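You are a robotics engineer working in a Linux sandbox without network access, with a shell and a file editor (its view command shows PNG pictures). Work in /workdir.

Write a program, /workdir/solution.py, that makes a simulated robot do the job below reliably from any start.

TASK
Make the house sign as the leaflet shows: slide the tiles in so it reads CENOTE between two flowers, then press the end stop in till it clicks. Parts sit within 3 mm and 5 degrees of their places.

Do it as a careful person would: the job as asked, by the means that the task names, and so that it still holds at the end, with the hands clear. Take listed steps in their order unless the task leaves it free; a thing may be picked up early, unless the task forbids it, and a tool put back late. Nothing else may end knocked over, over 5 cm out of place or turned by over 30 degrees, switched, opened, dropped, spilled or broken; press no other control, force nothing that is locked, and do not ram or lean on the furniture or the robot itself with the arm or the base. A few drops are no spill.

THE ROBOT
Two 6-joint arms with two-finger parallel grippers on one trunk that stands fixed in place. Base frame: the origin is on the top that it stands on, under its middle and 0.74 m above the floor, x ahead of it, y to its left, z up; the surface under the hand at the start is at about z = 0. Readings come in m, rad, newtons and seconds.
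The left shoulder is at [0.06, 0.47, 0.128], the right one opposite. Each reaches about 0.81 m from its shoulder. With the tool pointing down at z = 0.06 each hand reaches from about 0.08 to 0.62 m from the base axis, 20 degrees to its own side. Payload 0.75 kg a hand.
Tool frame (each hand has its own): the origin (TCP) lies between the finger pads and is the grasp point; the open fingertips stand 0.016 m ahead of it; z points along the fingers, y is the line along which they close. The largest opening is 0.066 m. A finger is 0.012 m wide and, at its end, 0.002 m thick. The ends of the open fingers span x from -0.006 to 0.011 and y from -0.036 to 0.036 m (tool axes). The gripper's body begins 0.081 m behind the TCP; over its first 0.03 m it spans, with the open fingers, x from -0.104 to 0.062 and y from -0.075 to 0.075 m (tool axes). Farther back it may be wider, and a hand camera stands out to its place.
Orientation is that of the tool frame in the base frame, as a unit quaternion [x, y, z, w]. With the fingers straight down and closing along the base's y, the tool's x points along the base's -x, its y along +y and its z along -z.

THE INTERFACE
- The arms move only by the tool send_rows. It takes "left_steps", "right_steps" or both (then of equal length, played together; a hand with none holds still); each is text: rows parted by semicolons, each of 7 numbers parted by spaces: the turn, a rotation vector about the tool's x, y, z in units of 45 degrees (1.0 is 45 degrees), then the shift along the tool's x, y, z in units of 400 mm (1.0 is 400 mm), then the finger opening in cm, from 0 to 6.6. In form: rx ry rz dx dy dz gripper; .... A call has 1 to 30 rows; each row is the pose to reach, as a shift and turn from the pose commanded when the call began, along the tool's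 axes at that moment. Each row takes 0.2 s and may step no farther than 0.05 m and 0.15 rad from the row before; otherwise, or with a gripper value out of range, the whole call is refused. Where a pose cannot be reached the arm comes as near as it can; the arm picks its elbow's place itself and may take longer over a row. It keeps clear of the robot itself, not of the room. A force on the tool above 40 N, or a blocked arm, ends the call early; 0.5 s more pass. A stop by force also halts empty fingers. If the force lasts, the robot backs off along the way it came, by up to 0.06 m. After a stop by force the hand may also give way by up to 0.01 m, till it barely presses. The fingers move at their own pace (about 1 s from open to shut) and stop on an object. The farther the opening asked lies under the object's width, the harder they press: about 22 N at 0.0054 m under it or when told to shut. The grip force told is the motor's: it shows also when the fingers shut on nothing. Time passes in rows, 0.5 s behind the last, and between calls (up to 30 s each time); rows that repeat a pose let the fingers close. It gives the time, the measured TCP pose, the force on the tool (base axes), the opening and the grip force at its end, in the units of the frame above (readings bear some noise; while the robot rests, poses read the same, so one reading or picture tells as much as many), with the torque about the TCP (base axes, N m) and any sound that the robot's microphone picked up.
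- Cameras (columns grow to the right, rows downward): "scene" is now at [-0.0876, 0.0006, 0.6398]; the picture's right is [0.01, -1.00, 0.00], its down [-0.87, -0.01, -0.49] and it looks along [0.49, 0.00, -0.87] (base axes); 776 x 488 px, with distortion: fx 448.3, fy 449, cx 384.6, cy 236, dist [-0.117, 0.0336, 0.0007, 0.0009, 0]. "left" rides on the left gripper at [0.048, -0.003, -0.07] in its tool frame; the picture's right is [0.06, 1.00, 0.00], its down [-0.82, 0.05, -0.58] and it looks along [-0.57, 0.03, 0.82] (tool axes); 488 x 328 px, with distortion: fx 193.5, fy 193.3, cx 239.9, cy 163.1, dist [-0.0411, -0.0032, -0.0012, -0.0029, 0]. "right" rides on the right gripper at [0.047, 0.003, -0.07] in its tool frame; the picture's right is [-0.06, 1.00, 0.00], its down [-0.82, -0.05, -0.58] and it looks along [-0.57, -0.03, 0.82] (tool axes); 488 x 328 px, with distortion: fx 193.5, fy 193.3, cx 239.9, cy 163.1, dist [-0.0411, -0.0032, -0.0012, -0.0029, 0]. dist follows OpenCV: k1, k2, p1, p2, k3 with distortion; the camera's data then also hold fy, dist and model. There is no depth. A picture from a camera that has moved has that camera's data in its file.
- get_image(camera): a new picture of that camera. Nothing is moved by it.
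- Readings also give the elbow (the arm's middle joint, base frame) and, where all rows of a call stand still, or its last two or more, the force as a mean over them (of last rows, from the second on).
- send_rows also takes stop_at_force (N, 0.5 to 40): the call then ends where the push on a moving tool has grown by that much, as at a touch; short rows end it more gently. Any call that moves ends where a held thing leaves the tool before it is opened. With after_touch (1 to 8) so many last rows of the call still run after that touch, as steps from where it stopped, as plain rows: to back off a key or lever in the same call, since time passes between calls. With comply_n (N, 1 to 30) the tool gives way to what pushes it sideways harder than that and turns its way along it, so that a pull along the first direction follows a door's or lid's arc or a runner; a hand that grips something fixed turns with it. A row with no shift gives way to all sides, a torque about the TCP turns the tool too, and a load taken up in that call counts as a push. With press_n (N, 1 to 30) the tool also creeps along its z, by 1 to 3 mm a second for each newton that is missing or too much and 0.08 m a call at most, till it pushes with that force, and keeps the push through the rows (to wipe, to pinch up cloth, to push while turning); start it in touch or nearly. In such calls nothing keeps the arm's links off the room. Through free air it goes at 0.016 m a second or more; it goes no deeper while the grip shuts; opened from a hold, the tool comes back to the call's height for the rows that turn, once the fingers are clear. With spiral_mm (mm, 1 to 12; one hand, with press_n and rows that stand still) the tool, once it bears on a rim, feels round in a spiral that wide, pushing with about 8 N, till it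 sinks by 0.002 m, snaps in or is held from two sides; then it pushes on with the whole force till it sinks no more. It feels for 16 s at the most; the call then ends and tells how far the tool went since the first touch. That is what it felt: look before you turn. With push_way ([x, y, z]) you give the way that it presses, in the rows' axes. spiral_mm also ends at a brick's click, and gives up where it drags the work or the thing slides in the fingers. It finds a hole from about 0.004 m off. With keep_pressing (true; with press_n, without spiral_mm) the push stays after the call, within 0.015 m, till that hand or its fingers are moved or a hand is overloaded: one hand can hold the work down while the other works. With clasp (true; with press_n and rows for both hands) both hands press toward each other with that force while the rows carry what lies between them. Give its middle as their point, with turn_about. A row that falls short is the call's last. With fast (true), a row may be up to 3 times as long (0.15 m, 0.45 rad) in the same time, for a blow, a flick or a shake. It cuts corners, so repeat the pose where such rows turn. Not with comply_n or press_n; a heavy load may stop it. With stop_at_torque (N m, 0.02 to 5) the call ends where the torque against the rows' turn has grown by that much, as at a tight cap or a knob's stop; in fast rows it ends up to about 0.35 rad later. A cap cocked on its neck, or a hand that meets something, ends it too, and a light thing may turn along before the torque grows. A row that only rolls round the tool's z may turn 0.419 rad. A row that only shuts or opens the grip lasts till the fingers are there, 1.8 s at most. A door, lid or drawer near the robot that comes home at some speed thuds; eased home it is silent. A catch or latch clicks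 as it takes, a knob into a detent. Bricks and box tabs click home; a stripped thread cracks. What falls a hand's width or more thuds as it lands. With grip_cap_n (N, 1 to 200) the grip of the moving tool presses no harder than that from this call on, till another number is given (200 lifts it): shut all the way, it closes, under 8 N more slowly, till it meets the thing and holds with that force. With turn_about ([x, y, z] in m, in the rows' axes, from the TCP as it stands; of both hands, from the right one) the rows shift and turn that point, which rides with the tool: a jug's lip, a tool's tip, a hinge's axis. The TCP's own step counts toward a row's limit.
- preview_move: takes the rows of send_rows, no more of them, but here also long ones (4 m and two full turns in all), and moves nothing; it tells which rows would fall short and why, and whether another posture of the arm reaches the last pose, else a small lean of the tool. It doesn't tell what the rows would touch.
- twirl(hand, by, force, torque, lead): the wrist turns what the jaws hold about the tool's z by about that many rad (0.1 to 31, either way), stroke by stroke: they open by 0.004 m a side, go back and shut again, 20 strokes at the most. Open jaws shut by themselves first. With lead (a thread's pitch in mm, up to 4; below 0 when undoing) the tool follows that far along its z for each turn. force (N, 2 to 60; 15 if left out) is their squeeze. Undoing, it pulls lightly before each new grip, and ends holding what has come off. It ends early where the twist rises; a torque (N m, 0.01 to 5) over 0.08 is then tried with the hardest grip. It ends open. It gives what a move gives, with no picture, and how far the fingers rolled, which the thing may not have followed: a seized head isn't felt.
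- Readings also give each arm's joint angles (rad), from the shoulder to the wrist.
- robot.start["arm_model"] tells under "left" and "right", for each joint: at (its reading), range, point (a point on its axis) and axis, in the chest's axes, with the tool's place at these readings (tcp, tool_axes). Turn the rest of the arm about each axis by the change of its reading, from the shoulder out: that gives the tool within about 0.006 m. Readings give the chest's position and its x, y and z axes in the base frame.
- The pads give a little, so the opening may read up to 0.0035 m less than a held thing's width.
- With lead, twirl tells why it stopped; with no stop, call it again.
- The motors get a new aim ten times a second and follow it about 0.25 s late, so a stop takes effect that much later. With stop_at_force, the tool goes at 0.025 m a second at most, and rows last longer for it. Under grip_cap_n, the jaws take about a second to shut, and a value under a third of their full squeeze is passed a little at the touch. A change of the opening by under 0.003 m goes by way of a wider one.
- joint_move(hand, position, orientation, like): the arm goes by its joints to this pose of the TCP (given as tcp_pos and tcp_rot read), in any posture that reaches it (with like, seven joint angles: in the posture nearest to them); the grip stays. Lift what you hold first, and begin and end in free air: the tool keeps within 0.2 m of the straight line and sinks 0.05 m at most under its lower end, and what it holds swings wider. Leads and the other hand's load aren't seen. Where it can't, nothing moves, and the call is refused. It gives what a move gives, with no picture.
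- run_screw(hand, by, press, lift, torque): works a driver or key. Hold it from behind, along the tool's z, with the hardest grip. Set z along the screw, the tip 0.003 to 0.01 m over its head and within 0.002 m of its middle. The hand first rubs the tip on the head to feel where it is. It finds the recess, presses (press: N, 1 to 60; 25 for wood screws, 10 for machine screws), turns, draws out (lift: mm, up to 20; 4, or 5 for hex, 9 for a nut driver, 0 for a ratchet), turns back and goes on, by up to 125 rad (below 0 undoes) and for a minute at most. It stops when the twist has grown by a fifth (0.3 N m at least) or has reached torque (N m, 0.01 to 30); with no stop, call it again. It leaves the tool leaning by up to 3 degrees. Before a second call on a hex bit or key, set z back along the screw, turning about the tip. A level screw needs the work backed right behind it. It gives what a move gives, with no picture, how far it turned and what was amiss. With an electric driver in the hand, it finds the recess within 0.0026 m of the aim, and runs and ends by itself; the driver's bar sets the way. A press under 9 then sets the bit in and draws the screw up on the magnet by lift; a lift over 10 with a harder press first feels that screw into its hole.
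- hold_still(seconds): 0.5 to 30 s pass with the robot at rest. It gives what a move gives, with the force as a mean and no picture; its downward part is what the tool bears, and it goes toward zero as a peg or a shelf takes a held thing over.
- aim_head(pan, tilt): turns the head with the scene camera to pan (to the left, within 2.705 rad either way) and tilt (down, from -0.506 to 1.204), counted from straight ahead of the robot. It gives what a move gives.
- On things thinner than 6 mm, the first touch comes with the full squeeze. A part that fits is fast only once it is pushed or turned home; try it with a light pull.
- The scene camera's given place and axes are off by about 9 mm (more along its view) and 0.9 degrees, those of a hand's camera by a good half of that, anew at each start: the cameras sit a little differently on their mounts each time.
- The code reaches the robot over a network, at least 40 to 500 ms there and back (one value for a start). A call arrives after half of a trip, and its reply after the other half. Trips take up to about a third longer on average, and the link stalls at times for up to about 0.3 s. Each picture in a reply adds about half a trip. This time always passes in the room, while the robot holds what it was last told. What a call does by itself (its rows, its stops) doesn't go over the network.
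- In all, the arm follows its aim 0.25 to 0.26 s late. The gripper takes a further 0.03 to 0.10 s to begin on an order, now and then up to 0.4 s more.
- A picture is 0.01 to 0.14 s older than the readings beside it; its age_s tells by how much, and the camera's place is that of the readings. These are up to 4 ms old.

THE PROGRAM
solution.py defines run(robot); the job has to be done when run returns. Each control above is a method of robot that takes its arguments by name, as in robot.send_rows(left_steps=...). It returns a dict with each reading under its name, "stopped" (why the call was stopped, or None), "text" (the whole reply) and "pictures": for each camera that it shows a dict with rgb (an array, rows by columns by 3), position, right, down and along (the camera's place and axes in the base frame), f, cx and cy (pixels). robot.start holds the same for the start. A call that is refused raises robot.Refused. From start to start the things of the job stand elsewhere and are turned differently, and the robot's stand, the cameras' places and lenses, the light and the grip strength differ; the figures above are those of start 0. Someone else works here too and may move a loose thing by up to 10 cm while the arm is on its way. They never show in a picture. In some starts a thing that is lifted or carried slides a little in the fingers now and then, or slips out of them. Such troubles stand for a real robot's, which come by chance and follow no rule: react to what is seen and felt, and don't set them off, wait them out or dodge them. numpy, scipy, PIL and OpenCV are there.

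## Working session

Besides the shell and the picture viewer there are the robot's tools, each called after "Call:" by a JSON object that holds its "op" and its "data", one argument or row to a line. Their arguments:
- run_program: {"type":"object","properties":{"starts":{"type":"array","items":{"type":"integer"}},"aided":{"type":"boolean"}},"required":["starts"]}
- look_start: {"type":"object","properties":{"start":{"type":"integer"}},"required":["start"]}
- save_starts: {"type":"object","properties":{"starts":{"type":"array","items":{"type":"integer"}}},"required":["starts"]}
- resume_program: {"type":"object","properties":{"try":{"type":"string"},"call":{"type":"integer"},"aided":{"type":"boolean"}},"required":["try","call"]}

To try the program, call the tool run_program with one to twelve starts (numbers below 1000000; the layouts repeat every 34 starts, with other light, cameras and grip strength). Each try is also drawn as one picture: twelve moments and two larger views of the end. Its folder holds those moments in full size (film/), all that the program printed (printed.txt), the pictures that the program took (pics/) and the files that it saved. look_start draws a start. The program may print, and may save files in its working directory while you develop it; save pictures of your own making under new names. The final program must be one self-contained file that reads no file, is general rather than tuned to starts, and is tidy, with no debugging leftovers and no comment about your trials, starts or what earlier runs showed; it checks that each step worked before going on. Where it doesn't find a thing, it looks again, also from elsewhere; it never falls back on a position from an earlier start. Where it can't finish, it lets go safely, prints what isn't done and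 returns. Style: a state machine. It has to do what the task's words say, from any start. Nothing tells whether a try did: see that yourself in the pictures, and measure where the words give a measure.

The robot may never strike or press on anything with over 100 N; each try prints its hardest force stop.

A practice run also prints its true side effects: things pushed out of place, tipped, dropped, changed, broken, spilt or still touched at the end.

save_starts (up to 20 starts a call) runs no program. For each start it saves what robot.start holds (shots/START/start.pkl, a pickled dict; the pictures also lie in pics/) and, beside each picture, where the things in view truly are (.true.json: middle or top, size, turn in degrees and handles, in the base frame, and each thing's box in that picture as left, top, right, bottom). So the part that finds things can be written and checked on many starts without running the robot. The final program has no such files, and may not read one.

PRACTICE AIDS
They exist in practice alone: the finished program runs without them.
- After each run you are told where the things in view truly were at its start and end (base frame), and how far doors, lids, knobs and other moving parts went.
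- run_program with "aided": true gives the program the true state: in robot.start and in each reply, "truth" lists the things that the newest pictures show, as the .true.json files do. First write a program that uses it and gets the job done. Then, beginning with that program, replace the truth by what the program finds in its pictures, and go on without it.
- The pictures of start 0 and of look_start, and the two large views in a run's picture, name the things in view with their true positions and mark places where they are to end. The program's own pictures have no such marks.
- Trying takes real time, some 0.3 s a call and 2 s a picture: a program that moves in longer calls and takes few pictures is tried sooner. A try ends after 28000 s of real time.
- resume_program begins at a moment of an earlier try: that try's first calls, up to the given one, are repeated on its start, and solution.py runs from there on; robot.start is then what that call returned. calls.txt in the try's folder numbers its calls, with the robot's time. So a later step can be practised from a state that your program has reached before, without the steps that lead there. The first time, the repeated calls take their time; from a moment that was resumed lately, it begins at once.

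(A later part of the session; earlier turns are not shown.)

```bash
cd /workdir && sed -n 420,670p src/p8_job.py
```

```text
    def wanted(self):
        return SIGN[self.count] if self.count < len(SIGN) else STOP

    def choose(self):
        if not any(part.kind == self.wanted() for part in self.loose):
            return self.search
        return self.inspect_stop if self.wanted() == STOP else self.fetch_tile

    def search(self):
        """Looks for the next part from other places."""
        kind = self.wanted()
        for view in self.other_views():
            if kind == STOP:
                found = [Part(STOP, stop) for stop in [find_stop(view, WIDER_TABLE)] if stop is not None]
            else:
                found = self.loose_tiles(view, find_tiles(view, [kind], WIDER_TABLE))
            if found:
                self.loose += found
                return self.choose
        raise Trouble(f"'{kind}' is not in sight")

    # -- states: the tiles

    def fetch_tile(self):
        plans = {part: self.plan_tile(part) for part in self.loose if part.kind == self.wanted()}
        self.part = tile = min(plans, key=lambda part: plans[part][0])
        cost, self.hold, self.hand, self.goal = plans[tile]
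        hand = self.hand
        note("plan", tile.kind, cost, hand.side, turn_vector(self.hold @ inverse(tile_hold(0, 0))) / DEG, self.goal is not None)  # DEV
        if not np.isfinite(cost):
            raise Trouble(f"tile {tile.kind} is out of reach")
        hand.asked_opening = WIDE_OPEN
        self.go(hand, tile.pose @ inverse(self.hold) @ shift(z=-LOOK_HEIGHT))
        expected, seen = tile.pose, self.spot_tile(hand.look(), tile, 0.13)
        if seen is None:
            raise Trouble(f"tile {tile.kind} is not where it was")
        tile.pose = levelled(seen) if tilt_of(seen) < 3 * DEG else seen
        step = step_between(expected, tile.pose)
        if np.linalg.norm(step[:3]) > 15 * MM or np.linalg.norm(step[3:]) > 10 * DEG:
            return self.fetch_tile
        if self.lies_in_channel(tile.pose):
            return self.push_tile
        self.take()
        return self.lay_tile if self.goal is None else self.pass_tile

    def pass_tile(self):
        """Lays the tile across the frame's lips for the other hand."""
        self.set_down(self.goal, 8 * MM)
        self.hand.grip(TILE_WIDTH + PLAY)
        return self.fetch_tile

    def lay_tile(self):
        self.frame = self.set_down(shift(LAY_X, 0, TILE_THICKNESS), 9 * MM, self.newest)
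        if not self.lies_in_channel(self.part.pose):
            raise Trouble("the tile does not lie flat in the mouth")
        return self.slide_tile

    def slide_tile(self):
        """Slides the tile under the lips between the loose fingers; the front one pushes the others on."""
        end = SLID_X + (13 * MM if self.count == len(SIGN) - 1 else 0)
        self.shove(end - LOOSE_PLAY / 2)
        self.part.pose = self.in_channel(end)
        self.hand.asked_opening = WIDE_OPEN
        return self.push_tile

    def push_tile(self):
        """Checks that the tile is well in, the last one right home, and else pushes it on with the shut fingertips."""
        hand, last = self.hand, self.count == len(SIGN) - 1
        for extra in np.array([3.5, 5, 7, 9]) * MM:
            x = self.look_in_channel()
            if x < (HOME_X + 1 * MM if last else SLID_X + 5 * MM):
                place = inverse(self.frame) @ self.part.pose
                self.newest = Part(self.part.kind, flat_pose(*place[:2, 3], TILE_THICKNESS, yaw_of(place)))
                self.loose.remove(self.part)
                self.count, self.troubles = self.count + 1, 0
                return self.survey if last else self.choose
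            behind = self.in_channel(x + TILE_WIDTH / 2 + 13 * MM, 3 * MM)
            cost, hold = self.best_hold(hand, behind, [self.in_channel(-10 * MM)])
            if not np.isfinite(cost):
                raise Trouble("the fingers cannot get behind the tile")
            hand.asked_opening = 0
            self.go(hand, raised(behind, 20 * MM) @ inverse(hold))
            hand.grip(0)
            hand.move(behind @ inverse(hold), speed=0.5)
            self.shove((HOME_X - extra if last else SLID_X - 2 * MM) + TILE_WIDTH / 2 + 2.5 * MM)
            self.part.pose = self.in_channel(HOME_X)
            hand.grip(WIDE_OPEN)
        raise Trouble("the tile does not go further in")

    # -- states: the end stop

    def look_for_stop(self):
        view = self.hand.look()
        stop = find_stop(view, around(self.part.pose, 0.15))
        if stop is None:
            raise Trouble("the end stop is not where it was")
        note("stop", step_between(np.eye(4), stop) / U6, stop[2, :3], (stop[:3, 3] - self.part.pose[:3, 3]) / MM)  # DEV
        self.part.pose = like(stop, self.part.pose)

    def hover(self, place, headings):
        """Brings the hand that gets there most easily over a place, open, to look at it."""
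        poses = [(hand, downward(place[:3, 3], heading, pitch * DEG) @ shift(-TIP[0], 0, -TIP[2] - LOOK_HEIGHT))
                 for hand, heading, pitch in itertools.product(self.hands, headings, range(-30, 31, 10))]
        costs = [hand.strain(tool, tool @ shift(z=LOOK_HEIGHT)) + 4 * np.linalg.norm(lean_and_heading(tool)[0])
                 + 0.3 * np.linalg.norm(step_between(hand.tool, tool)) for hand, tool in poses]
        if not np.isfinite(min(costs)):
            raise Trouble("the end stop is out of reach")
        self.hand, tool = poses[np.argmin(costs)]
        self.hand.asked_opening = WIDE_OPEN
        self.go(self.hand, tool)

    def inspect_stop(self):
        """Sees from near how the stop rests."""
        self.part = next(part for part in self.loose if part.kind == STOP)
        self.hover(flat_pose(*self.part.pose[:2, 3], 25 * MM, 0), np.arange(0, 360, 45) * DEG)
        self.look_for_stop()
        at_slot = gap(self.part.pose, self.frame) < 12 * MM and tilt_of(self.part.pose) < 20 * DEG
        return self.check_stop if at_slot else self.fetch_stop

    def fetch_stop(self):
        self.regrips += 1
        if self.regrips > MOST_REGRIPS + MOST_TROUBLES:
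            raise Trouble("the end stop does not get to its slot")
        cost, self.hold, self.hand, rest, self.goal = self.plan_stop(self.part.pose)
        if not np.isfinite(cost):
            raise Trouble("the end stop cannot be brought to its slot")
        self.hand.asked_opening = WIDE_OPEN
        expected = self.part.pose
        self.go(self.hand, expected @ inverse(self.hold) @ shift(z=-LOOK_HEIGHT))
        self.look_for_stop()
        step = step_between(expected, self.part.pose)
        if np.linalg.norm(step[:3]) > 15 * MM or np.linalg.norm(step[3:]) > 10 * DEG:
            return self.fetch_stop
        self.take()
        return self.insert_stop if rest is None else self.rest_stop

    def rest_stop(self):
        """Sets the stop on the table, turned, or where the other hand reaches it."""
        hand = self.hand
        self.carry(raised(self.goal, 15 * MM))
        self.look_past_part()
        hand.move(raised(self.goal, 5 * MM) @ inverse(self.hold))
        hand.move(raised(self.goal, -2.5 * MM) @ inverse(self.hold), speed=0.3)
        note("down", step_between(self.goal, hand.tool @ self.hold) / U6)  # DEV
        self.let_go(15 * MM)
        hand.move(hand.tool @ shift(z=-LOOK_HEIGHT), speed=0.5)
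        hand.grip(WIDE_OPEN)
        self.look_for_stop()
        return self.fetch_stop

    def insert_stop(self):
        """Sets the tongue into the slot, feeling for it if need be, and lets go."""
        hand, seat = self.hand, like(self.frame, self.goal)
        seat = inverse(self.frame) @ seat @ SEATED
        self.carry(self.frame @ shift(16 * MM, 0, TONGUE_DEPTH + 12 * MM) @ seat)
        self.frame = self.spot_frame(self.look_past_part(), self.newest)
        above = self.frame @ shift(z=TONGUE_DEPTH + 4 * MM) @ seat
        hand.move(above @ inverse(self.hold))
        first = self.frame  # DEV
        self.frame = levelled(fit_frame(self.look_past_part(), self.frame, [0.5 * MM] * 3 + [0.2 * DEG] * 3, (4, 2, 2), True)[0])
        note("refined", step_between(first, self.frame) / U6)  # DEV
        hand.settle(self.frame @ shift(z=TONGUE_DEPTH + 3 * MM) @ seat @ inverse(self.hold), 0.5 * MM, 1.5 * MM, 4)
        note("above", step_between(self.frame @ SEATED, like(hand.tool @ self.hold, self.frame)) / U6)  # DEV
        hand.move(self.frame @ shift(z=2 * MM) @ seat @ inverse(self.hold), speed=0.3)
        note("down", step_between(self.frame @ SEATED, like(hand.tool @ self.hold, self.frame)) / U6)  # DEV
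        self.press(5, press_n=10, spiral_mm=4)
        note("after", step_between(self.frame @ SEATED, like(hand.tool @ self.hold, self.frame)) / U6)  # DEV
        self.let_go(14 * MM)
        hand.withdraw()
        return self.check_stop

    def check_stop(self):
        """Sees whether the stop stands in its slot."""
        self.hover(self.frame @ shift(z=12 * MM), yaw_of(self.frame) + np.array([90, -90]) * DEG)
        self.hand.grip(WIDE_OPEN)
        view = self.hand.look()
        spread = (5 * MM, 5 * MM, 4 * MM, DEG, DEG, 10 * DEG)
        stop, likeness, _ = fit_stop(view, brassiness(view.rgb), self.frame @ SEATED @ shift(z=3 * MM), spread)
        if likeness < 0.85:
            raise Trouble("the end stop does not stand at its slot")
        hide(view, apply(stop, STOP_CORNERS), 2)
        self.frame, self.part.pose = self.spot_frame(view, self.newest), stop
        x, y, z, _, _, yaw = step_between(self.frame @ SEATED, stop)
        note("check", likeness, step_between(self.frame @ SEATED, stop) / U6)  # DEV
        if abs(x) > 2 * MM or abs(y) > 3 * MM or z > 6 * MM or abs(yaw) > 4 * DEG:
            self.clicked = False
            return self.fetch_stop
        return self.finish if self.clicked else self.press_stop

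    def press_stop(self):
        """Presses on the stop's top with the shut fingertips till it clicks."""
        hand = self.hand
        top = pose(self.part.pose[:3, 3] + (0, 0, STOP_SIZE[2] / 2), hand.tool[:3, :3]) @ pose(-TIP)
        top = raised(top, apply(top, TIP)[2] - tip_height(top))
        hand.grip(0)
        hand.move(raised(top, 6 * MM))
        hand.settle(raised(top, 6 * MM), 1 * MM, 3 * MM)
        hand.move(raised(top, -2 * MM), speed=0.3)
        note("touch", apply(inverse(self.frame) @ hand.tool, TIP) / MM)  # DEV
        for force in (10, 18, 26, 30):
            self.press(10, press_n=force)
            if self.clicked or hand.reply["stopped"]:
                break
        hand.withdraw()
        if not self.clicked:
            raise Trouble("the end stop has not clicked")
        return self.check_stop

    # -- states: trouble and the end

    def recover(self):
        """Frees the hands and puts down what they hold."""
        for hand in self.hands:
            if hand.aim is None:
                hand.withdraw()
        if self.holding and self.has_grip():
            if self.troubles <= MOST_TROUBLES + 1:
                self.carry(raised(self.part.pose, 6 * MM))
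                self.hand.move(raised(self.part.pose, -1 * MM) @ inverse(self.hold), speed=0.5)
            self.let_go()
        self.holding = False
        for hand in self.hands:
            if hand.asked_opening < hand.opening + 2 * MM < WIDE_OPEN - PLAY:
                hand.grip(hand.opening + PLAY)
        if self.troubles > MOST_TROUBLES:
            return self.finish
        return self.prepare if self.correction is None else self.survey

    def finish(self):
        for hand in self.hands:
            self.park(hand)
        return self.report

    def report(self):
        if self.count < len(SIGN):
            print(f"Not done: the tiles {SIGN[self.count:]} and the end stop are not in the frame.")
        elif not self.clicked:
            print("Not done: the tiles are in, but the end stop has not clicked home.")
        else:
            print("Done: the sign reads CENOTE between two flowers and the end stop has clicked home.")


def run(robot):
    Job(robot).run()
```

```bash
cd /workdir && cat src/p5_arm.py src/p6_hand.py
```

```text
# ---------------------------------------------------------------- one arm

DOWN = np.diag([-1.0, 1.0, -1.0])
WIDE_OPEN = 66 * MM


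class Trouble(Exception):
    """A step did not work out."""


def about(axis, angle):
    return turn(np.eye(3)[axis] * angle)


def read_pose(reply, side):
    return pose(reply[side + "_tcp_pos"], Rotation.from_quat(reply[side + "_tcp_rot"]).as_matrix())


def downward(position, heading=0.0, pitch=0.0):
    """A tool pose with the fingers down; pitch swings them away from the camera's side."""
    return pose(position, about(2, heading) @ about(1, -pitch) @ DOWN)


def lean_and_heading(tool):
    axis = np.cross(-UP, tool[:3, 2])
    lean = axis * np.arccos(np.clip(-tool[2, 2], -1, 1)) / (np.linalg.norm(axis) + 1e-12)
    return lean, yaw_of(turn(-lean) @ tool[:3, :3] @ DOWN)


def tip_height(tool):
    """The height of the fingertips' lowest corner."""
    return apply(tool, TIP)[2] - abs(tool[2, 0]) * TIP_WIDTH / 2


def raised(tool, by):
    return shift(z=by) @ tool


class Linkage:
    """The arm's geometry: waist, shoulder, elbow, forearm roll, wrist pitch and wrist roll."""

    def __init__(self, start, side):
        model = start["arm_model"][side]
        shoulder, elbow, wrist = np.array(model["point"])[[1, 3, 5]]
        self.shoulder = shoulder + start["chest position"]
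        self.upper, self.fore = np.linalg.norm(elbow - shoulder), np.linalg.norm(wrist - elbow)
        self.hand = np.linalg.norm(model["tcp"] - wrist)
        moving = [0, 1, 3, 4, 5, 6]
        self.low, self.high = np.array(model["range"])[moving].T
        bent = self.angles(read_pose(start, side))[1] - model["at"][1]
        self.low[1:5] = self.low[1] + bent, 0.2, -1.9, 0.2
        self.high[1:4] = self.high[1] + bent, self.high[2] - bent, 1.9

    def tool(self, q):
        upper, fore = about(2, q[0]) @ about(1, q[1]), about(2, q[0]) @ about(1, q[1] + q[2])
        hand = fore @ about(2, q[3]) @ about(1, q[4]) @ about(2, q[5])
        return pose(self.shoulder + self.upper * upper[:, 2] + self.fore * fore[:, 2] + self.hand * hand[:, 2], hand)

    def angles(self, tool):
        x, y, z = wrist = tool[:3, 3] - self.hand * tool[:3, 2] - self.shoulder
        bend = np.arccos(np.clip((wrist @ wrist - self.upper ** 2 - self.fore ** 2) / (2 * self.upper * self.fore), -1, 1))
        lean = np.arctan2(np.hypot(x, y), z) - np.arctan2(self.fore * np.sin(bend), self.upper + self.fore * np.cos(bend))
        waist = np.arctan2(y, x)
        rest = (about(2, waist) @ about(1, lean + bend)).T @ tool[:3, :3]
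        return np.array([waist, lean, bend, np.arctan2(rest[1, 2], rest[0, 2]), np.arccos(np.clip(rest[2, 2], -1, 1)),
                         np.arctan2(rest[2, 1], -rest[2, 0])])

    def leeway(self, q):
        return min((q - self.low).min(), (self.high - q).min())

    def sag(self, q):
        """How far the arm's weight turns each soft joint past its command."""
        roll, wrist = (100 * (self.tool(q - 0.01 * np.eye(6)[joint]) - self.tool(q))[2, 3] for joint in (3, 4))
        fore = self.fore * np.sin(q[1] + q[2])
        reach = self.upper * np.sin(q[1]) + fore
        return np.array([0, 54.5 * reach + 14 * wrist, 22 * fore + 9 * wrist, 38 * roll, 18 * wrist, 0]) / 1000


class Drive:
    """Moves the tool along true paths, leading each joint by what its friction takes."""

    def __init__(self, robot, side):
        self.robot, self.side = robot, side
        self.links = Linkage(robot.start, side)
        self.offsets = np.zeros(6)
        self.aim = None
        self.asked_opening = WIDE_OPEN
        self.take(robot.start)

    def take(self, reply):
        self.reply = reply
        self.read = read_pose(reply, self.side)
        self.q = self.links.angles(self.read)
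        self.tool = self.links.tool(self.q + self.offsets)
        self.opening = reply[self.side + "_finger_gap"]

    def joints_for(self, tool):
        return self.links.angles(tool) - self.offsets

    def leeway(self, tool):
        q = self.joints_for(tool)
        return min(self.links.leeway(q), self.links.leeway(q + self.offsets))

    def band(self, q):
        """The leads of command over reading between which each joint stays still."""
        sag = self.links.sag(q)
        middle = np.array([0, 2.4, 0.4, 0, -0.6, 0.1]) / 1000 - sag
        play = np.array([2.7, 5.2, 3.4, 2.2, 3.0, 3.2]) / 1000 + 0.58 * np.abs(sag)
        return np.array([middle - play, middle + play])

    def anchor(self):
        """Commands the present pose outright, so that later rows start from a known command."""
        aim = self.links.tool(self.q + self.band(self.q).mean(0))
        self.take(self.robot.joint_move(hand=self.side, position=aim[:3, 3].tolist(), like=self.reply[self.side + "_joint angles"],
                                        orientation=Rotation.from_matrix(aim[:3, :3]).as_quat().tolist()))
        self.aim = aim

    def play(self, steps, **options):
        """Sends rows (shift, turn) from the commanded pose, which is unknown until the caller sets it again."""
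        text = ";".join(" ".join(f"{v:.6f}" for v in (*step[3:] / (45 * DEG), *step[:3] / 0.4, 100 * self.asked_opening))
                        for step in steps)
        self.aim = None
        self.take(self.robot.send_rows(**{self.side + "_steps": text}, **options))

    def withdraw(self):
        """Lifts the tool into free air from a commanded pose that is not known."""
        self.play([np.r_[self.read[2, :3] * height, 0, 0, 0] for height in (0.01, 0.025, 0.045)])
        self.anchor()

    def send(self, aims):
        """Plays commanded poses as rows, with more rows where a step is too long."""
        rows, last = [], self.aim
        for aim in aims:
            step = step_between(last, aim)
            count = int(max(np.linalg.norm(step[:3]) / 0.049, np.linalg.norm(step[3:]) / 0.147)) + 1
            rows += [nudged(last, step * k / count) for k in range(1, count)] + [aim]
            last = aim
        while rows:
            steps = [step_between(self.aim, row) for row in rows[:30]]
            steps = steps[:next((k for k, step in enumerate(steps) if np.linalg.norm(step[3:]) > 2.95), None)]
            self.play(steps)
            if self.reply["stopped"] or "out of reach" in self.reply["text"]:
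                raise Trouble(f"the {self.side} arm stopped short ({self.reply['stopped'] or 'out of reach'})")
            self.aim, rows = rows[len(steps) - 1], rows[len(steps):]

    def follow(self, tools):
        """Runs through true poses, one a row, and ends with no pull on any joint."""
        path = [self.q] + [self.joints_for(tool) for tool in tools]
        ways, still = [np.zeros(6)], path[0].copy()
        for q in path[1:]:
            moved = np.abs(q - still) > 0.0008
            ways.append(np.where(moved, np.sign(q - still), ways[-1]))
            still[moved] = q[moved]
        commands = []
        for q, way in zip(path + path[-1:] * 2, [ways[1], *ways[1:], ways[-1], 0]):
            low, high = self.band(q)
            commands.append(self.links.tool(q + (low + high + way * (high - low)) / 2))
        self.send(commands)

    def line(self, start, goal, speed=1.0, ending=0.08):
        """Poses along a straight way, turning the way round that the wrist allows, and slow at both ends."""
        (lean, heading), (end_lean, end_heading) = lean_and_heading(start), lean_and_heading(goal)
        joints = self.joints_for(goal) - self.joints_for(start)
        swing = joints[0] - joints[5] + wrapped(end_heading - heading - joints[0] + joints[5])
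        way = goal[:3, 3] - start[:3, 3]
        size = max(np.linalg.norm(way) / 0.04, np.hypot(swing, np.linalg.norm(end_lean - lean)) / 0.125) / speed + 1e-6
        for count in range(1, 400):
            pace = np.minimum(1, np.minimum(0.5 * np.arange(1, count + 1), ending * 2.5 ** np.arange(count)[::-1]))
            if pace.sum() >= size:
                break
        return [pose(start[:3, 3] + f * way, turn(lean + f * (end_lean - lean)) @ about(2, heading + f * swing) @ DOWN)
                for f in np.cumsum(pace) / pace.sum()]

    def route(self, goals, speed=1.0):
        tools = [self.tool]
        for number, goal in enumerate(goals, 1):
            tools += self.line(tools[-1], goal, speed, 0.08 if number == len(goals) else 0.4)
        return tools[1:]

    def move(self, *goals, speed=1.0):
        tools = self.route(goals, speed)
        if min(map(self.leeway, tools)) < min(0, self.leeway(self.tool)) - 0.04:
            raise Trouble(f"the {self.side} arm cannot reach that far")
        self.follow(tools)

    def settle(self, goal, level=0.6 * MM, height=1.2 * MM, tries=3):
        """Corrects until the fingertips are this near their place."""
        for _ in range(tries):
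            miss = apply(goal, TIP) - apply(self.tool, TIP)
            if np.linalg.norm(miss[:2]) < level and abs(miss[2]) < height:
                return
            self.move(goal)

    def grip(self, opening):
        """Takes any push off the tool, then opens or shuts the fingers."""
        if self.aim is None:
            self.asked_opening = opening
            return self.play([np.zeros(6)])
        rest = self.links.tool(self.q + self.band(self.q).mean(0))
        if np.linalg.norm(step_between(self.aim, rest)[:3]) > 1.5 * MM:
            self.send([rest])
        self.asked_opening = opening
        self.send([self.aim])


# ---------------------------------------------------------------- a hand with its camera, among obstacles

HAND_POINTS = MM * np.array(
    [(x, side * y, z) for side in (1, -1) for x, y, z in (
        (4, 38, 16), (20, 62, -36), (-28, 50, -56), (35, 76, -81), (-35, 76, -81), (35, 76, -115), (-35, 76, -115),
        (64, 21, -58), (-104, 25, -95), (-104, 25, -145), (45, 35, -200), (-45, 35, -200))])
POLE_RADIUS, FOOT_RADIUS, FOOT_HEIGHT = 0.025, 0.065, 0.16


class Hand(Drive):
    def __init__(self, robot, side):
        super().__init__(robot, side)
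        self.mount = None
        self.leaflet = None
        self.home = downward((0.26, 1.06 * self.links.shoulder[1], 0.2))

    def picture(self):
        return View(self.robot.get_image(camera=self.side)["pictures"][self.side])

    def look(self):
        view = self.picture()
        view.pose = self.tool @ self.mount
        hide_fingers(view, self.tool, self.opening)
        return view

    def find_mount(self):
        """Measures where the camera sits against the fingers, from their outline before the bright floor."""
        for heading, pitch in ((0, 40), (25, 50), (0, 25), (45, 35)):
            self.move(downward(self.home[:3, 3] + (0.08, 0, 0.05), heading * DEG * np.sign(self.home[1, 3]), pitch * DEG))
            views, openings = [], []
            for opening in (WIDE_OPEN, 30 * MM):
                self.grip(opening)
                views.append(self.picture())
                views[-1].pose = inverse(self.read) @ views[-1].pose
                openings.append(self.opening)
            self.asked_opening = WIDE_OPEN
            fingers, share = fit_fingers(views, openings)
            note(self.side, "mount", share, step_between(np.eye(4), fingers) / U6)  # DEV
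            if share > 0.75:
                self.mount = inverse(fingers) @ views[0].pose
                return
        raise Trouble(f"the {self.side} camera does not make out its fingers")

    def clearance(self, tool, load=()):
        """How far the hand and its load keep from the leaflet, the camera's pole and the arm's own foot."""
        points = apply(tool, np.vstack([HAND_POINTS, *load]))
        from_foot = np.linalg.norm(points[:, :2] - self.links.shoulder[:2], axis=1) - FOOT_RADIUS
        least = min(np.linalg.norm(points[:, :2], axis=1).min() - POLE_RADIUS,
                    np.maximum(from_foot, points[:, 2] - FOOT_HEIGHT).min())
        if self.leaflet is not None:
            x, y, z = apply(inverse(self.leaflet), points).T
            least = min(least, np.max([z * np.sin(LEAFLET_LEAN) - x * np.cos(LEAFLET_LEAN), abs(y) - LEAFLET_WIDTH / 2,
                                       z - LEAFLET_HEIGHT], 0).min())
        return least

    def strain(self, *tools):
        """Nothing for poses with room to spare, more as they near a limit, infinite where they cannot be taken."""
        leeway, clearance = min(map(self.leeway, tools)), min(map(self.clearance, tools))
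        if leeway < 0.04 or clearance < 3 * MM:
            return np.inf
        return 10 * max(0, 0.3 - leeway) + 200 * max(0, 20 * MM - clearance)

    def at_height(self, tool, height):
        """The pose drawn back along the fingers until their tips are at least this high, and kept within reach."""
        tool = tool @ shift(z=min(0, (height - apply(tool, TIP)[2]) / tool[2, 2]))
        inward = (self.links.shoulder - tool[:3, 3]) * (1, 1, 0)
        for _ in range(12):
            if self.joints_for(tool)[2] > 0.25:
                break
            tool = pose(5 * MM * inward / np.linalg.norm(inward)) @ tool
        return tool

    def travel(self, goal, height, load=()):
        """Goes up, across at that height and down to the goal, by a detour where the way is tight."""
        first, last = self.at_height(self.tool, height), self.at_height(goal, height)
        wanted = min(15 * MM, self.clearance(first, load) - 2 * MM, self.clearance(last, load) - 2 * MM)

        def aside(tool, by):
            middle = np.array([0.27, 0.6 * self.links.shoulder[1], tool[2, 3]]) - tool[:3, 3]
            middle[1] *= tool[0, 3] < 0.27
            return pose(middle * min(1, by / (np.linalg.norm(middle) + 1e-9))) @ tool

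        best = None
        for early, late in sorted(itertools.product((0, 0.04, 0.08, 0.14), repeat=2), key=sum):
            goals = [self.tool]
            for tool in (first, aside(first, early), aside(last, late), last):
                if np.linalg.norm(step_between(goals[-1], tool)) > 3 * MM and np.linalg.norm(step_between(goal, tool)) > 3 * MM:
                    goals.append(tool)
            tools = self.route(goals[1:] + [goal])
            room = min(self.clearance(tool, load) for tool in tools) - (min(map(self.leeway, tools)) < -0.03)
            if best is None or room > best[0]:
                best = room, goals[1:] + [goal]
            if room >= wanted:
                break
        self.move(*best[1])


def calibrate(scene, tiles, looks):
    """Finds the arms' joint offsets, the scene camera's true pose and the tiles' places from all sightings.

    A look is (hand, joint angles, {tile's number: its pose in the camera's axes}); the scene's has no hand.
    Gives the offsets by hand, the step that corrects the scene camera, and the tiles' poses.
    """
    hands = list(dict.fromkeys(hand for hand, _, _ in looks if hand))
    blocks = ([np.array([1, 2, 2, 2.5, 2.5, 3]) * DEG] * len(hands) + [(0.008, 0.008, 0.014, *[0.9 * DEG] * 3)] * 1
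              + [(0.1, 0.1, 0.1, 1, 1, 1)] * len(tiles) + [(*[0.5 * MM] * 3, *[0.2 * DEG] * 3)] * len(looks))
    spread = np.concatenate(blocks)
    near = [any(hand and number in seen for hand, _, seen in looks) for number in range(len(tiles))]

    def unpack(x):
        x = (x * spread).reshape(-1, 6)
        return (dict(zip(hands, x)), x[len(hands)], [nudged(t, step) for t, step in zip(tiles, x[len(hands) + 1:])], x[-len(looks):])

    def corners(tile):
        points = apply(tile, tile_corners())
        return (points[:, :2] / points[:, 2:]).ravel()

    def misses(x, levels):
        offsets, correction, places, wobbles = unpack(x)
        groups = []
        for (hand, q, seen), wobble in zip(looks, wobbles):
            camera = nudged(hand.links.tool(q + offsets[hand]), wobble) @ hand.mount if hand else nudged(scene, correction)
            groups += [(corners(inverse(camera) @ places[number]) - corners(tile)) / (0.002 if hand else 0.0008)
                       for number, tile in seen.items()]
        for place, level in zip(places, levels):
            lie = np.array([place[2, 3] - (level or 17 * MM), place[0, 2], place[1, 2]])
            groups.append(lie / ((0.5 * MM, 0.4 * DEG, 0.4 * DEG) if level else (5 * MM, 4 * DEG, 4 * DEG)))
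        return groups

    x, levels = np.zeros(len(spread)), [None] * len(tiles)
    for tolerance in (100, 20, 6, 3, 2, 2, 2):
        if tolerance <= 3:
            places = unpack(x)[2]
            flat = [seen and tilt_of(place) < 3 * DEG for place, seen in zip(places, near)]
            rack = np.median([place[2, 3] for place, is_flat in zip(places, flat) if is_flat] or [0])
            levels = [is_flat and (RACK_FACE if place[2, 3] > rack - 6 * MM else TILE_THICKNESS) for place, is_flat in zip(places, flat)]
        groups = misses(x, levels)
        weights = np.concatenate([np.full(len(g), 1 / (1 + np.mean(g ** 2) / tolerance ** 2)) for g in groups])
        rest = np.concatenate(groups)
        slopes = np.stack([np.concatenate(misses(x + 1e-5 * step, levels)) - rest for step in np.eye(len(x))], 1) / 1e-5
        x -= np.linalg.solve((slopes.T * weights) @ slopes + np.eye(len(x)), (slopes.T * weights) @ rest + x)
    note("calibration", np.array([np.sqrt(np.mean(g ** 2)) for g in misses(x, levels)]), levels)  # DEV
    return unpack(x)[:3]
```

```bash
cd /workdir && cat src/p1_base.py src/p25_fingers.py src/p2_edges.py
```

```text
import functools
import itertools
from dataclasses import dataclass

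import cv2
import numpy as np
from scipy import ndimage
from scipy.spatial.transform import Rotation

MM = 0.001
DEG = np.pi / 180
UP = np.array([0.0, 0.0, 1.0])


# ---------------------------------------------------------------- poses (4 x 4)

def turn(vector):
    """Rotation matrix of a rotation vector."""
    return cv2.Rodrigues(np.asarray(vector, float))[0]


def turn_vector(matrix):
    return Rotation.from_matrix(matrix[:3, :3]).as_rotvec()


def pose(position=(0, 0, 0), rotation=None):
    result = np.eye(4)
    result[:3, 3] = position
    if rotation is not None:
        result[:3, :3] = rotation
    return result


def flat_pose(x, y, z, yaw):
    return pose((x, y, z), turn((0, 0, yaw)))


def shift(x=0.0, y=0.0, z=0.0):
    return pose((x, y, z))


def spin(x=0.0, y=0.0, z=0.0):
    return pose(rotation=turn((x, y, z)))


def inverse(t):
    return pose(-t[:3, :3].T @ t[:3, 3], t[:3, :3].T)


def apply(t, points):
    return np.asarray(points) @ t[:3, :3].T + t[:3, 3]


def nudged(t, step):
    """The pose after a small step (shift, turn) along its own axes."""
    return t @ pose(step[:3], turn(step[3:]))


def step_between(a, b):
    relative = inverse(a) @ b
    return np.r_[relative[:3, 3], turn_vector(relative)]


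def yaw_of(t):
    return np.arctan2(t[1, 0], t[0, 0])


def tilt_of(t):
    return np.arccos(np.clip(t[2, 2], -1, 1))


def levelled(t):
    return flat_pose(*t[:3, 3], yaw_of(t))


def wrapped(angle, period=2 * np.pi):
    return (angle + period / 2) % period - period / 2


def gap(a, b):
    """Level distance between two poses."""
    return np.linalg.norm(a[:2, 3] - b[:2, 3])


def skew(v):
    return np.array([[0, -v[2], v[1]], [v[2], 0, -v[0]], [-v[1], v[0], 0]])


# ---------------------------------------------------------------- pictures

class View:
    """A picture with its lens and the camera's pose in the base frame."""

    def __init__(self, picture):
        self.rgb = np.asarray(picture["rgb"], np.float32)
        axes = np.array([picture["right"], picture["down"], picture["along"]]).T
        self.pose = pose(picture["position"], Rotation.from_matrix(axes).as_matrix())
        self.lens = np.array([[picture["f"], 0, picture["cx"]],
                              [0, picture.get("fy", picture["f"]), picture["cy"]], [0, 0, 1.0]])
        self.distortion = np.array(picture.get("dist", np.zeros(5)), float)
        self.clear = np.zeros(self.rgb.shape[:2], np.float32)
        self.clear[2:-2, 2:-2] = 1

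    def project(self, points):
        local = (np.asarray(points) - self.pose[:3, 3]) @ self.pose[:3, :3]
        depth = np.maximum(local[..., 2], 1e-4)
        x, y = local[..., 0] / depth, local[..., 1] / depth
        k1, k2, p1, p2, k3 = self.distortion
        r = x * x + y * y
        near = np.minimum(r, 4.0)
        gain = 1 + near * (k1 + near * (k2 + near * k3))
        u = x * gain + 2 * p1 * x * y + p2 * (near + 2 * x * x)
        v = y * gain + p1 * (near + 2 * y * y) + 2 * p2 * x * y
        pixels = np.stack([u * self.lens[0, 0] + self.lens[0, 2], v * self.lens[1, 1] + self.lens[1, 2]], -1)
        return np.where((r < 6)[..., None], pixels, -1e3)

    def rays(self, pixels):
        flat = cv2.undistortPointsIter(np.array(pixels, float).reshape(-1, 1, 2), self.lens, self.distortion,
                                       None, None, (cv2.TERM_CRITERIA_COUNT, 20, 0)).reshape(-1, 2)
        return np.c_[flat, np.ones(len(flat))] @ self.pose[:3, :3].T

    def on_level(self, point, height):
        """Where the line of sight through a point meets a level plane."""
        eye = self.pose[:3, 3]
        return eye + (point - eye) * (height - eye[2]) / (point[2] - eye[2])

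    def pixel_size(self, point):
        """Metres that a pixel covers at a point."""
        return max((point - self.pose[:3, 3]) @ self.pose[:3, 2], 0.02) / self.lens[0, 0]

    def sample(self, points, image=None):
        """Colours at a grid of points, and whether each is in plain view."""
        pixels = self.project(points).astype(np.float32)
        values = cv2.remap(self.rgb if image is None else image, pixels, None, cv2.INTER_LINEAR)
        return values, cv2.remap(self.clear, pixels, None, cv2.INTER_LINEAR) > 0.99

    def top_down(self, area, height, cell):
        """The picture laid on a level plane: rows along x, columns along y."""
        x0, x1, y0, y1 = area
        x, y = np.meshgrid(np.arange(x0, x1, cell), np.arange(y0, y1, cell), indexing="ij")
        points = np.stack([x, y, np.full_like(x, height)], -1)
        smoothing = 0.4 * cell / self.pixel_size(points.mean((0, 1)))
        return (points, *self.sample(points, blurred(self.rgb, smoothing)))


def blurred(image, sigma):
    return cv2.GaussianBlur(image, (0, 0), sigma) if sigma > 0.25 else image


def blurred_within(image, mask, sigma):
    mask = mask.astype(np.float32)
    return blurred(image * mask, sigma) / np.maximum(blurred(mask, sigma), 1e-3)


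def peaks(score, count, spacing):
    """Indices of the highest local maxima."""
    found = np.argwhere((score == ndimage.maximum_filter(score, spacing)) & (score > 0))
    return [tuple(k) for k in found[np.argsort(-score[tuple(found.T)])[:count]]]


# ---------------------------------------------------------------- the fingers in a hand's camera

# Corners of one finger's outline in tool axes, y counted from its pad: tip (two), knuckle, root.
TIP_NEAR, TIP_FAR = np.array([8.73, 0.61, 15.25]) * MM, np.array([-0.98, 0.12, 14.15]) * MM
KNUCKLE, ROOT = np.array([18.8, 23.4, -35.9]) * MM, np.array([-26.5, 7.3, -56.0]) * MM
TIP, TIP_WIDTH = np.array([3.9, 0, 14.0]) * MM, 12 * MM


def finger_outline(opening):
    """Sample points and their ways; the finger lies to the right of each, as seen in the picture."""
    parts = []
    for a, b, first, last, count in ((TIP_NEAR, KNUCKLE, 0.04, 0.7, 22), (TIP_FAR, TIP_NEAR, 0.2, 0.8, 4),
                                     (ROOT, TIP_FAR, 0.05, 0.97, 25)):
        points = a + (b - a) * np.linspace(first, last, count)[:, None] + (0, opening / 2, 0)
        ways = np.tile((b - a) / np.linalg.norm(b - a), (count, 1))
        parts += [(points, ways), (points * (1, -1, 1), ways * (-1, 1, -1))]
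    return [np.concatenate(part) for part in zip(*parts)]


def fit_fingers(views, openings):
    """Where the fingers are against their reading, for views whose poses are in tool axes.

    Gives that pose and the share of the outline that was found on it.
    """
    outlines = [finger_outline(opening) for opening in openings]
    images = [-np.sqrt(view.rgb.max(2)) for view in views]
    steps = np.arange(-16, 16.1, 2) * MM
    shifts = np.stack(np.meshgrid(steps, steps[3:-3], steps), -1).reshape(-1, 1, 3)
    score = 0
    for view, image, (points, ways) in zip(views, images, outlines):
        normals = seek_edges(view, image, points, ways, 1)[0]
        pixels, smooth = view.project(points + shifts), blurred(image, 1.5)
        inner, outer = (cv2.remap(smooth, np.float32(pixels + side * normals), None, cv2.INTER_LINEAR,
                                  borderMode=cv2.BORDER_REPLICATE) for side in (4, -4))
        score = score + np.clip(inner - outer, -1.5, 1.5).mean(1)
    fingers = pose(shifts[np.argmax(score), 0])
    stiffness = np.diag(1 / np.r_[[5 * MM] * 3, [0.3 * DEG] * 3] ** 2)
    for reach in (9, 6, 4, 2, 2):
        rows = []
        for view, image, (points, ways) in zip(views, images, outlines):
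            normals, offsets, rises = seek_edges(view, image, apply(fingers, points), ways @ fingers[:3, :3].T, reach)
            rows.append((edge_slopes(view, fingers, points, normals), offsets, np.clip(rises / 0.35, 0, 1) ** 2))
        slopes, offsets, weights = (np.concatenate(part) for part in zip(*rows))
        fingers = nudged(fingers, robust_step(slopes, offsets, 0.15 * weights, max(0.5, reach / 4), stiffness,
                                              step_between(fingers, np.eye(4)))[0])
    return fingers, np.mean((np.abs(offsets) < 0.8) & (weights > 0.3))


def hide(view, corners, margin):
    """Marks what lies behind a body with these corners as not in plain view."""
    outline = cv2.convexHull(np.round(view.project(corners)).astype(np.int32))
    cv2.fillPoly(view.clear, [outline], 0)
    cv2.polylines(view.clear, [outline], True, 0, 2 * margin + 1)


def hide_fingers(view, tool, opening):
    height, width = view.clear.shape
    corners = np.array([TIP_NEAR + 0.72 * (KNUCKLE - TIP_NEAR), TIP_NEAR, TIP_FAR, ROOT]) + (0, opening / 2, 0)
    for side in (1, -1):
        pixels = view.project(apply(tool, corners * (1, side, 1)))
        border = width / 2 * (1 + 1.2 * side)
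        rest = [(pixels[-1, 0], 1.2 * height), (border, 1.2 * height), (border, pixels[0, 1] - 12)]
        outline = np.round(np.vstack([pixels, rest])).astype(np.int32)
        cv2.fillPoly(view.clear, [outline], 0)
        cv2.polylines(view.clear, [outline], True, 0, 5)


# ---------------------------------------------------------------- fitting outlines to pictures

def edge_samples(segments, spacing):
    """Points along segments, with the way that each segment runs and its number."""
    points, ways, numbers = [], [], []
    for number, (a, b) in enumerate(np.asarray(segments, float)):
        length = np.linalg.norm(b - a)
        count = max(4, int(length / spacing))
        points.append(a + (b - a) * ((np.arange(count) + 0.5) / count)[:, None])
        ways.append(np.tile((b - a) / length, (count, 1)))
        numbers += [number] * count
    return np.concatenate(points), np.concatenate(ways), np.array(numbers)


def seek_edges(view, image, points, ways, reach):
    """Looks across an outline for the rise of the image from its left side to its right; in colour, for any change.

    Gives each point's normal in the picture, the edge's offset along it and the rise per pixel (-1 if out of view).
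    """
    pixels = view.project(points)
    along = view.project(points + 0.5 * MM * ways) - pixels
    along /= np.linalg.norm(along, axis=1)[:, None] + 1e-9
    normals = np.c_[-along[:, 1], along[:, 0]]
    offsets = np.arange(-reach - 2, reach + 2.01, 0.5)
    grid = (pixels[:, None] + offsets[None, :, None] * normals[:, None]).astype(np.float32)
    profile = sum(cv2.remap(image, grid + np.float32(side * along[:, None]), None, cv2.INTER_LINEAR)
                  for side in (-1.5, 0, 1.5)) / 3
    clear = ndimage.minimum_filter1d(cv2.remap(view.clear, grid, None, cv2.INTER_LINEAR), 7, axis=1) > 0.99
    rise = 2 * ndimage.gaussian_filter1d(profile, 1.4, axis=1, order=1, mode="nearest")
    rise = clear * (np.linalg.norm(rise, axis=2) if image.ndim == 3 else rise)
    best = (rise * np.exp(-0.5 * (offsets / (reach + 1)) ** 2))[:, 1:-1].argmax(1) + 1
    rows = np.arange(len(points))
    for _ in range(2):
        best = np.clip(best + (rise[rows, best + 1] > rise[rows, best]) - (rise[rows, best - 1] > rise[rows, best]),
                       1, len(offsets) - 2)
    before, peak, after = (rise[rows, best + k] for k in (-1, 0, 1))
    offset = offsets[best] + 0.25 * (before - after) / np.minimum(before - 2 * peak + after, -1e-6)
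    good = (peak >= np.maximum(before, after)) & clear[rows, best - 1] & clear[rows, best + 1]
    return normals, good * offset, np.where(clear[:, len(offsets) // 2], good * np.maximum(peak, 0), -1)


def edge_slopes(view, thing, local, normals):
    """How far points of a thing move across their edges, in pixels, for each small step of its pose."""
    now = view.project(apply(thing, local))
    return np.stack([((view.project(apply(nudged(thing, step), local)) - now) * normals).sum(1) / 1e-5
                     for step in np.eye(6) * 1e-5], 1)


def robust_step(slopes, offsets, weights, scale, stiffness, pull):
    """The step that best explains the offsets (pixels) while a prior pulls toward its guess."""
    step = np.zeros(slopes.shape[1])
    for width in (3 * scale, 1.5 * scale, scale, scale):
        weight = weights / (1 + ((offsets - slopes @ step) / width) ** 2) ** 2 / scale ** 2
        information = (slopes.T * weight) @ slopes
        step = np.linalg.solve(information + stiffness, (slopes.T * weight) @ offsets + stiffness @ pull)
    return step, information


def fit_outline(view, guess, outline, images, spread, reaches):
    """Aligns a thing's edges with the picture, held near the guess by the spread of its six freedoms.

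    outline(eye) lists the edges seen from a place as (start, end, name of an image that rises across them).
    Gives the pose and, for each image, how many points of its edges are in view and the share of those that fit.
    """
    thing, stiffness = guess, np.diag(1 / np.array(spread) ** 2)
    for reach in reaches:
        edges = outline(apply(inverse(thing), view.pose[:3, 3]))
        rows, shares = [], {}
        for name, image in images.items():
            points, ways, _ = edge_samples([edge[:2] for edge in edges if edge[2] == name], 2.5 * MM)
            normals, offsets, rises = seek_edges(view, image, apply(thing, points), ways @ thing[:3, :3].T, reach)
            weights = np.clip(rises, 0, 1) ** 2
            rows.append((edge_slopes(view, thing, points, normals), offsets, weights))
            count = np.sum(rises >= 0)
            shares[name] = count, np.sum((np.abs(offsets) < 1.2) & (weights > 0.2)) / max(count, 1)
        slopes, offsets, weights = (np.concatenate(part) for part in zip(*rows))
        thing = nudged(thing, robust_step(slopes, offsets, 0.25 * weights, max(0.5, reach / 4), stiffness,
                                          step_between(thing, guess))[0])
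    return thing, shares


def best_match(points, image, shape, yaws):
    """The level pose at which a pattern of weights, shape(x, y), gathers most from a top-down map."""
    cell = points[1, 0, 0] - points[0, 0, 0]
    steps = np.arange(-int(0.27 / cell), int(0.27 / cell) + 1) * cell
    dx, dy = np.meshgrid(steps, steps, indexing="ij")
    best = -np.inf, None
    for yaw in yaws:
        weights = shape(dx * np.cos(yaw) + dy * np.sin(yaw), dy * np.cos(yaw) - dx * np.sin(yaw))
        score = cv2.filter2D(image.astype(np.float32), -1, weights.astype(np.float32), borderType=cv2.BORDER_CONSTANT)
        at = np.unravel_index(score.argmax(), score.shape)
        if score[at] > best[0]:
            best = score[at], flat_pose(*points[at], yaw)
    return best


def contrast(inside, around):
    ring = around & ~inside
    return inside / inside.sum() - ring / ring.sum()
```

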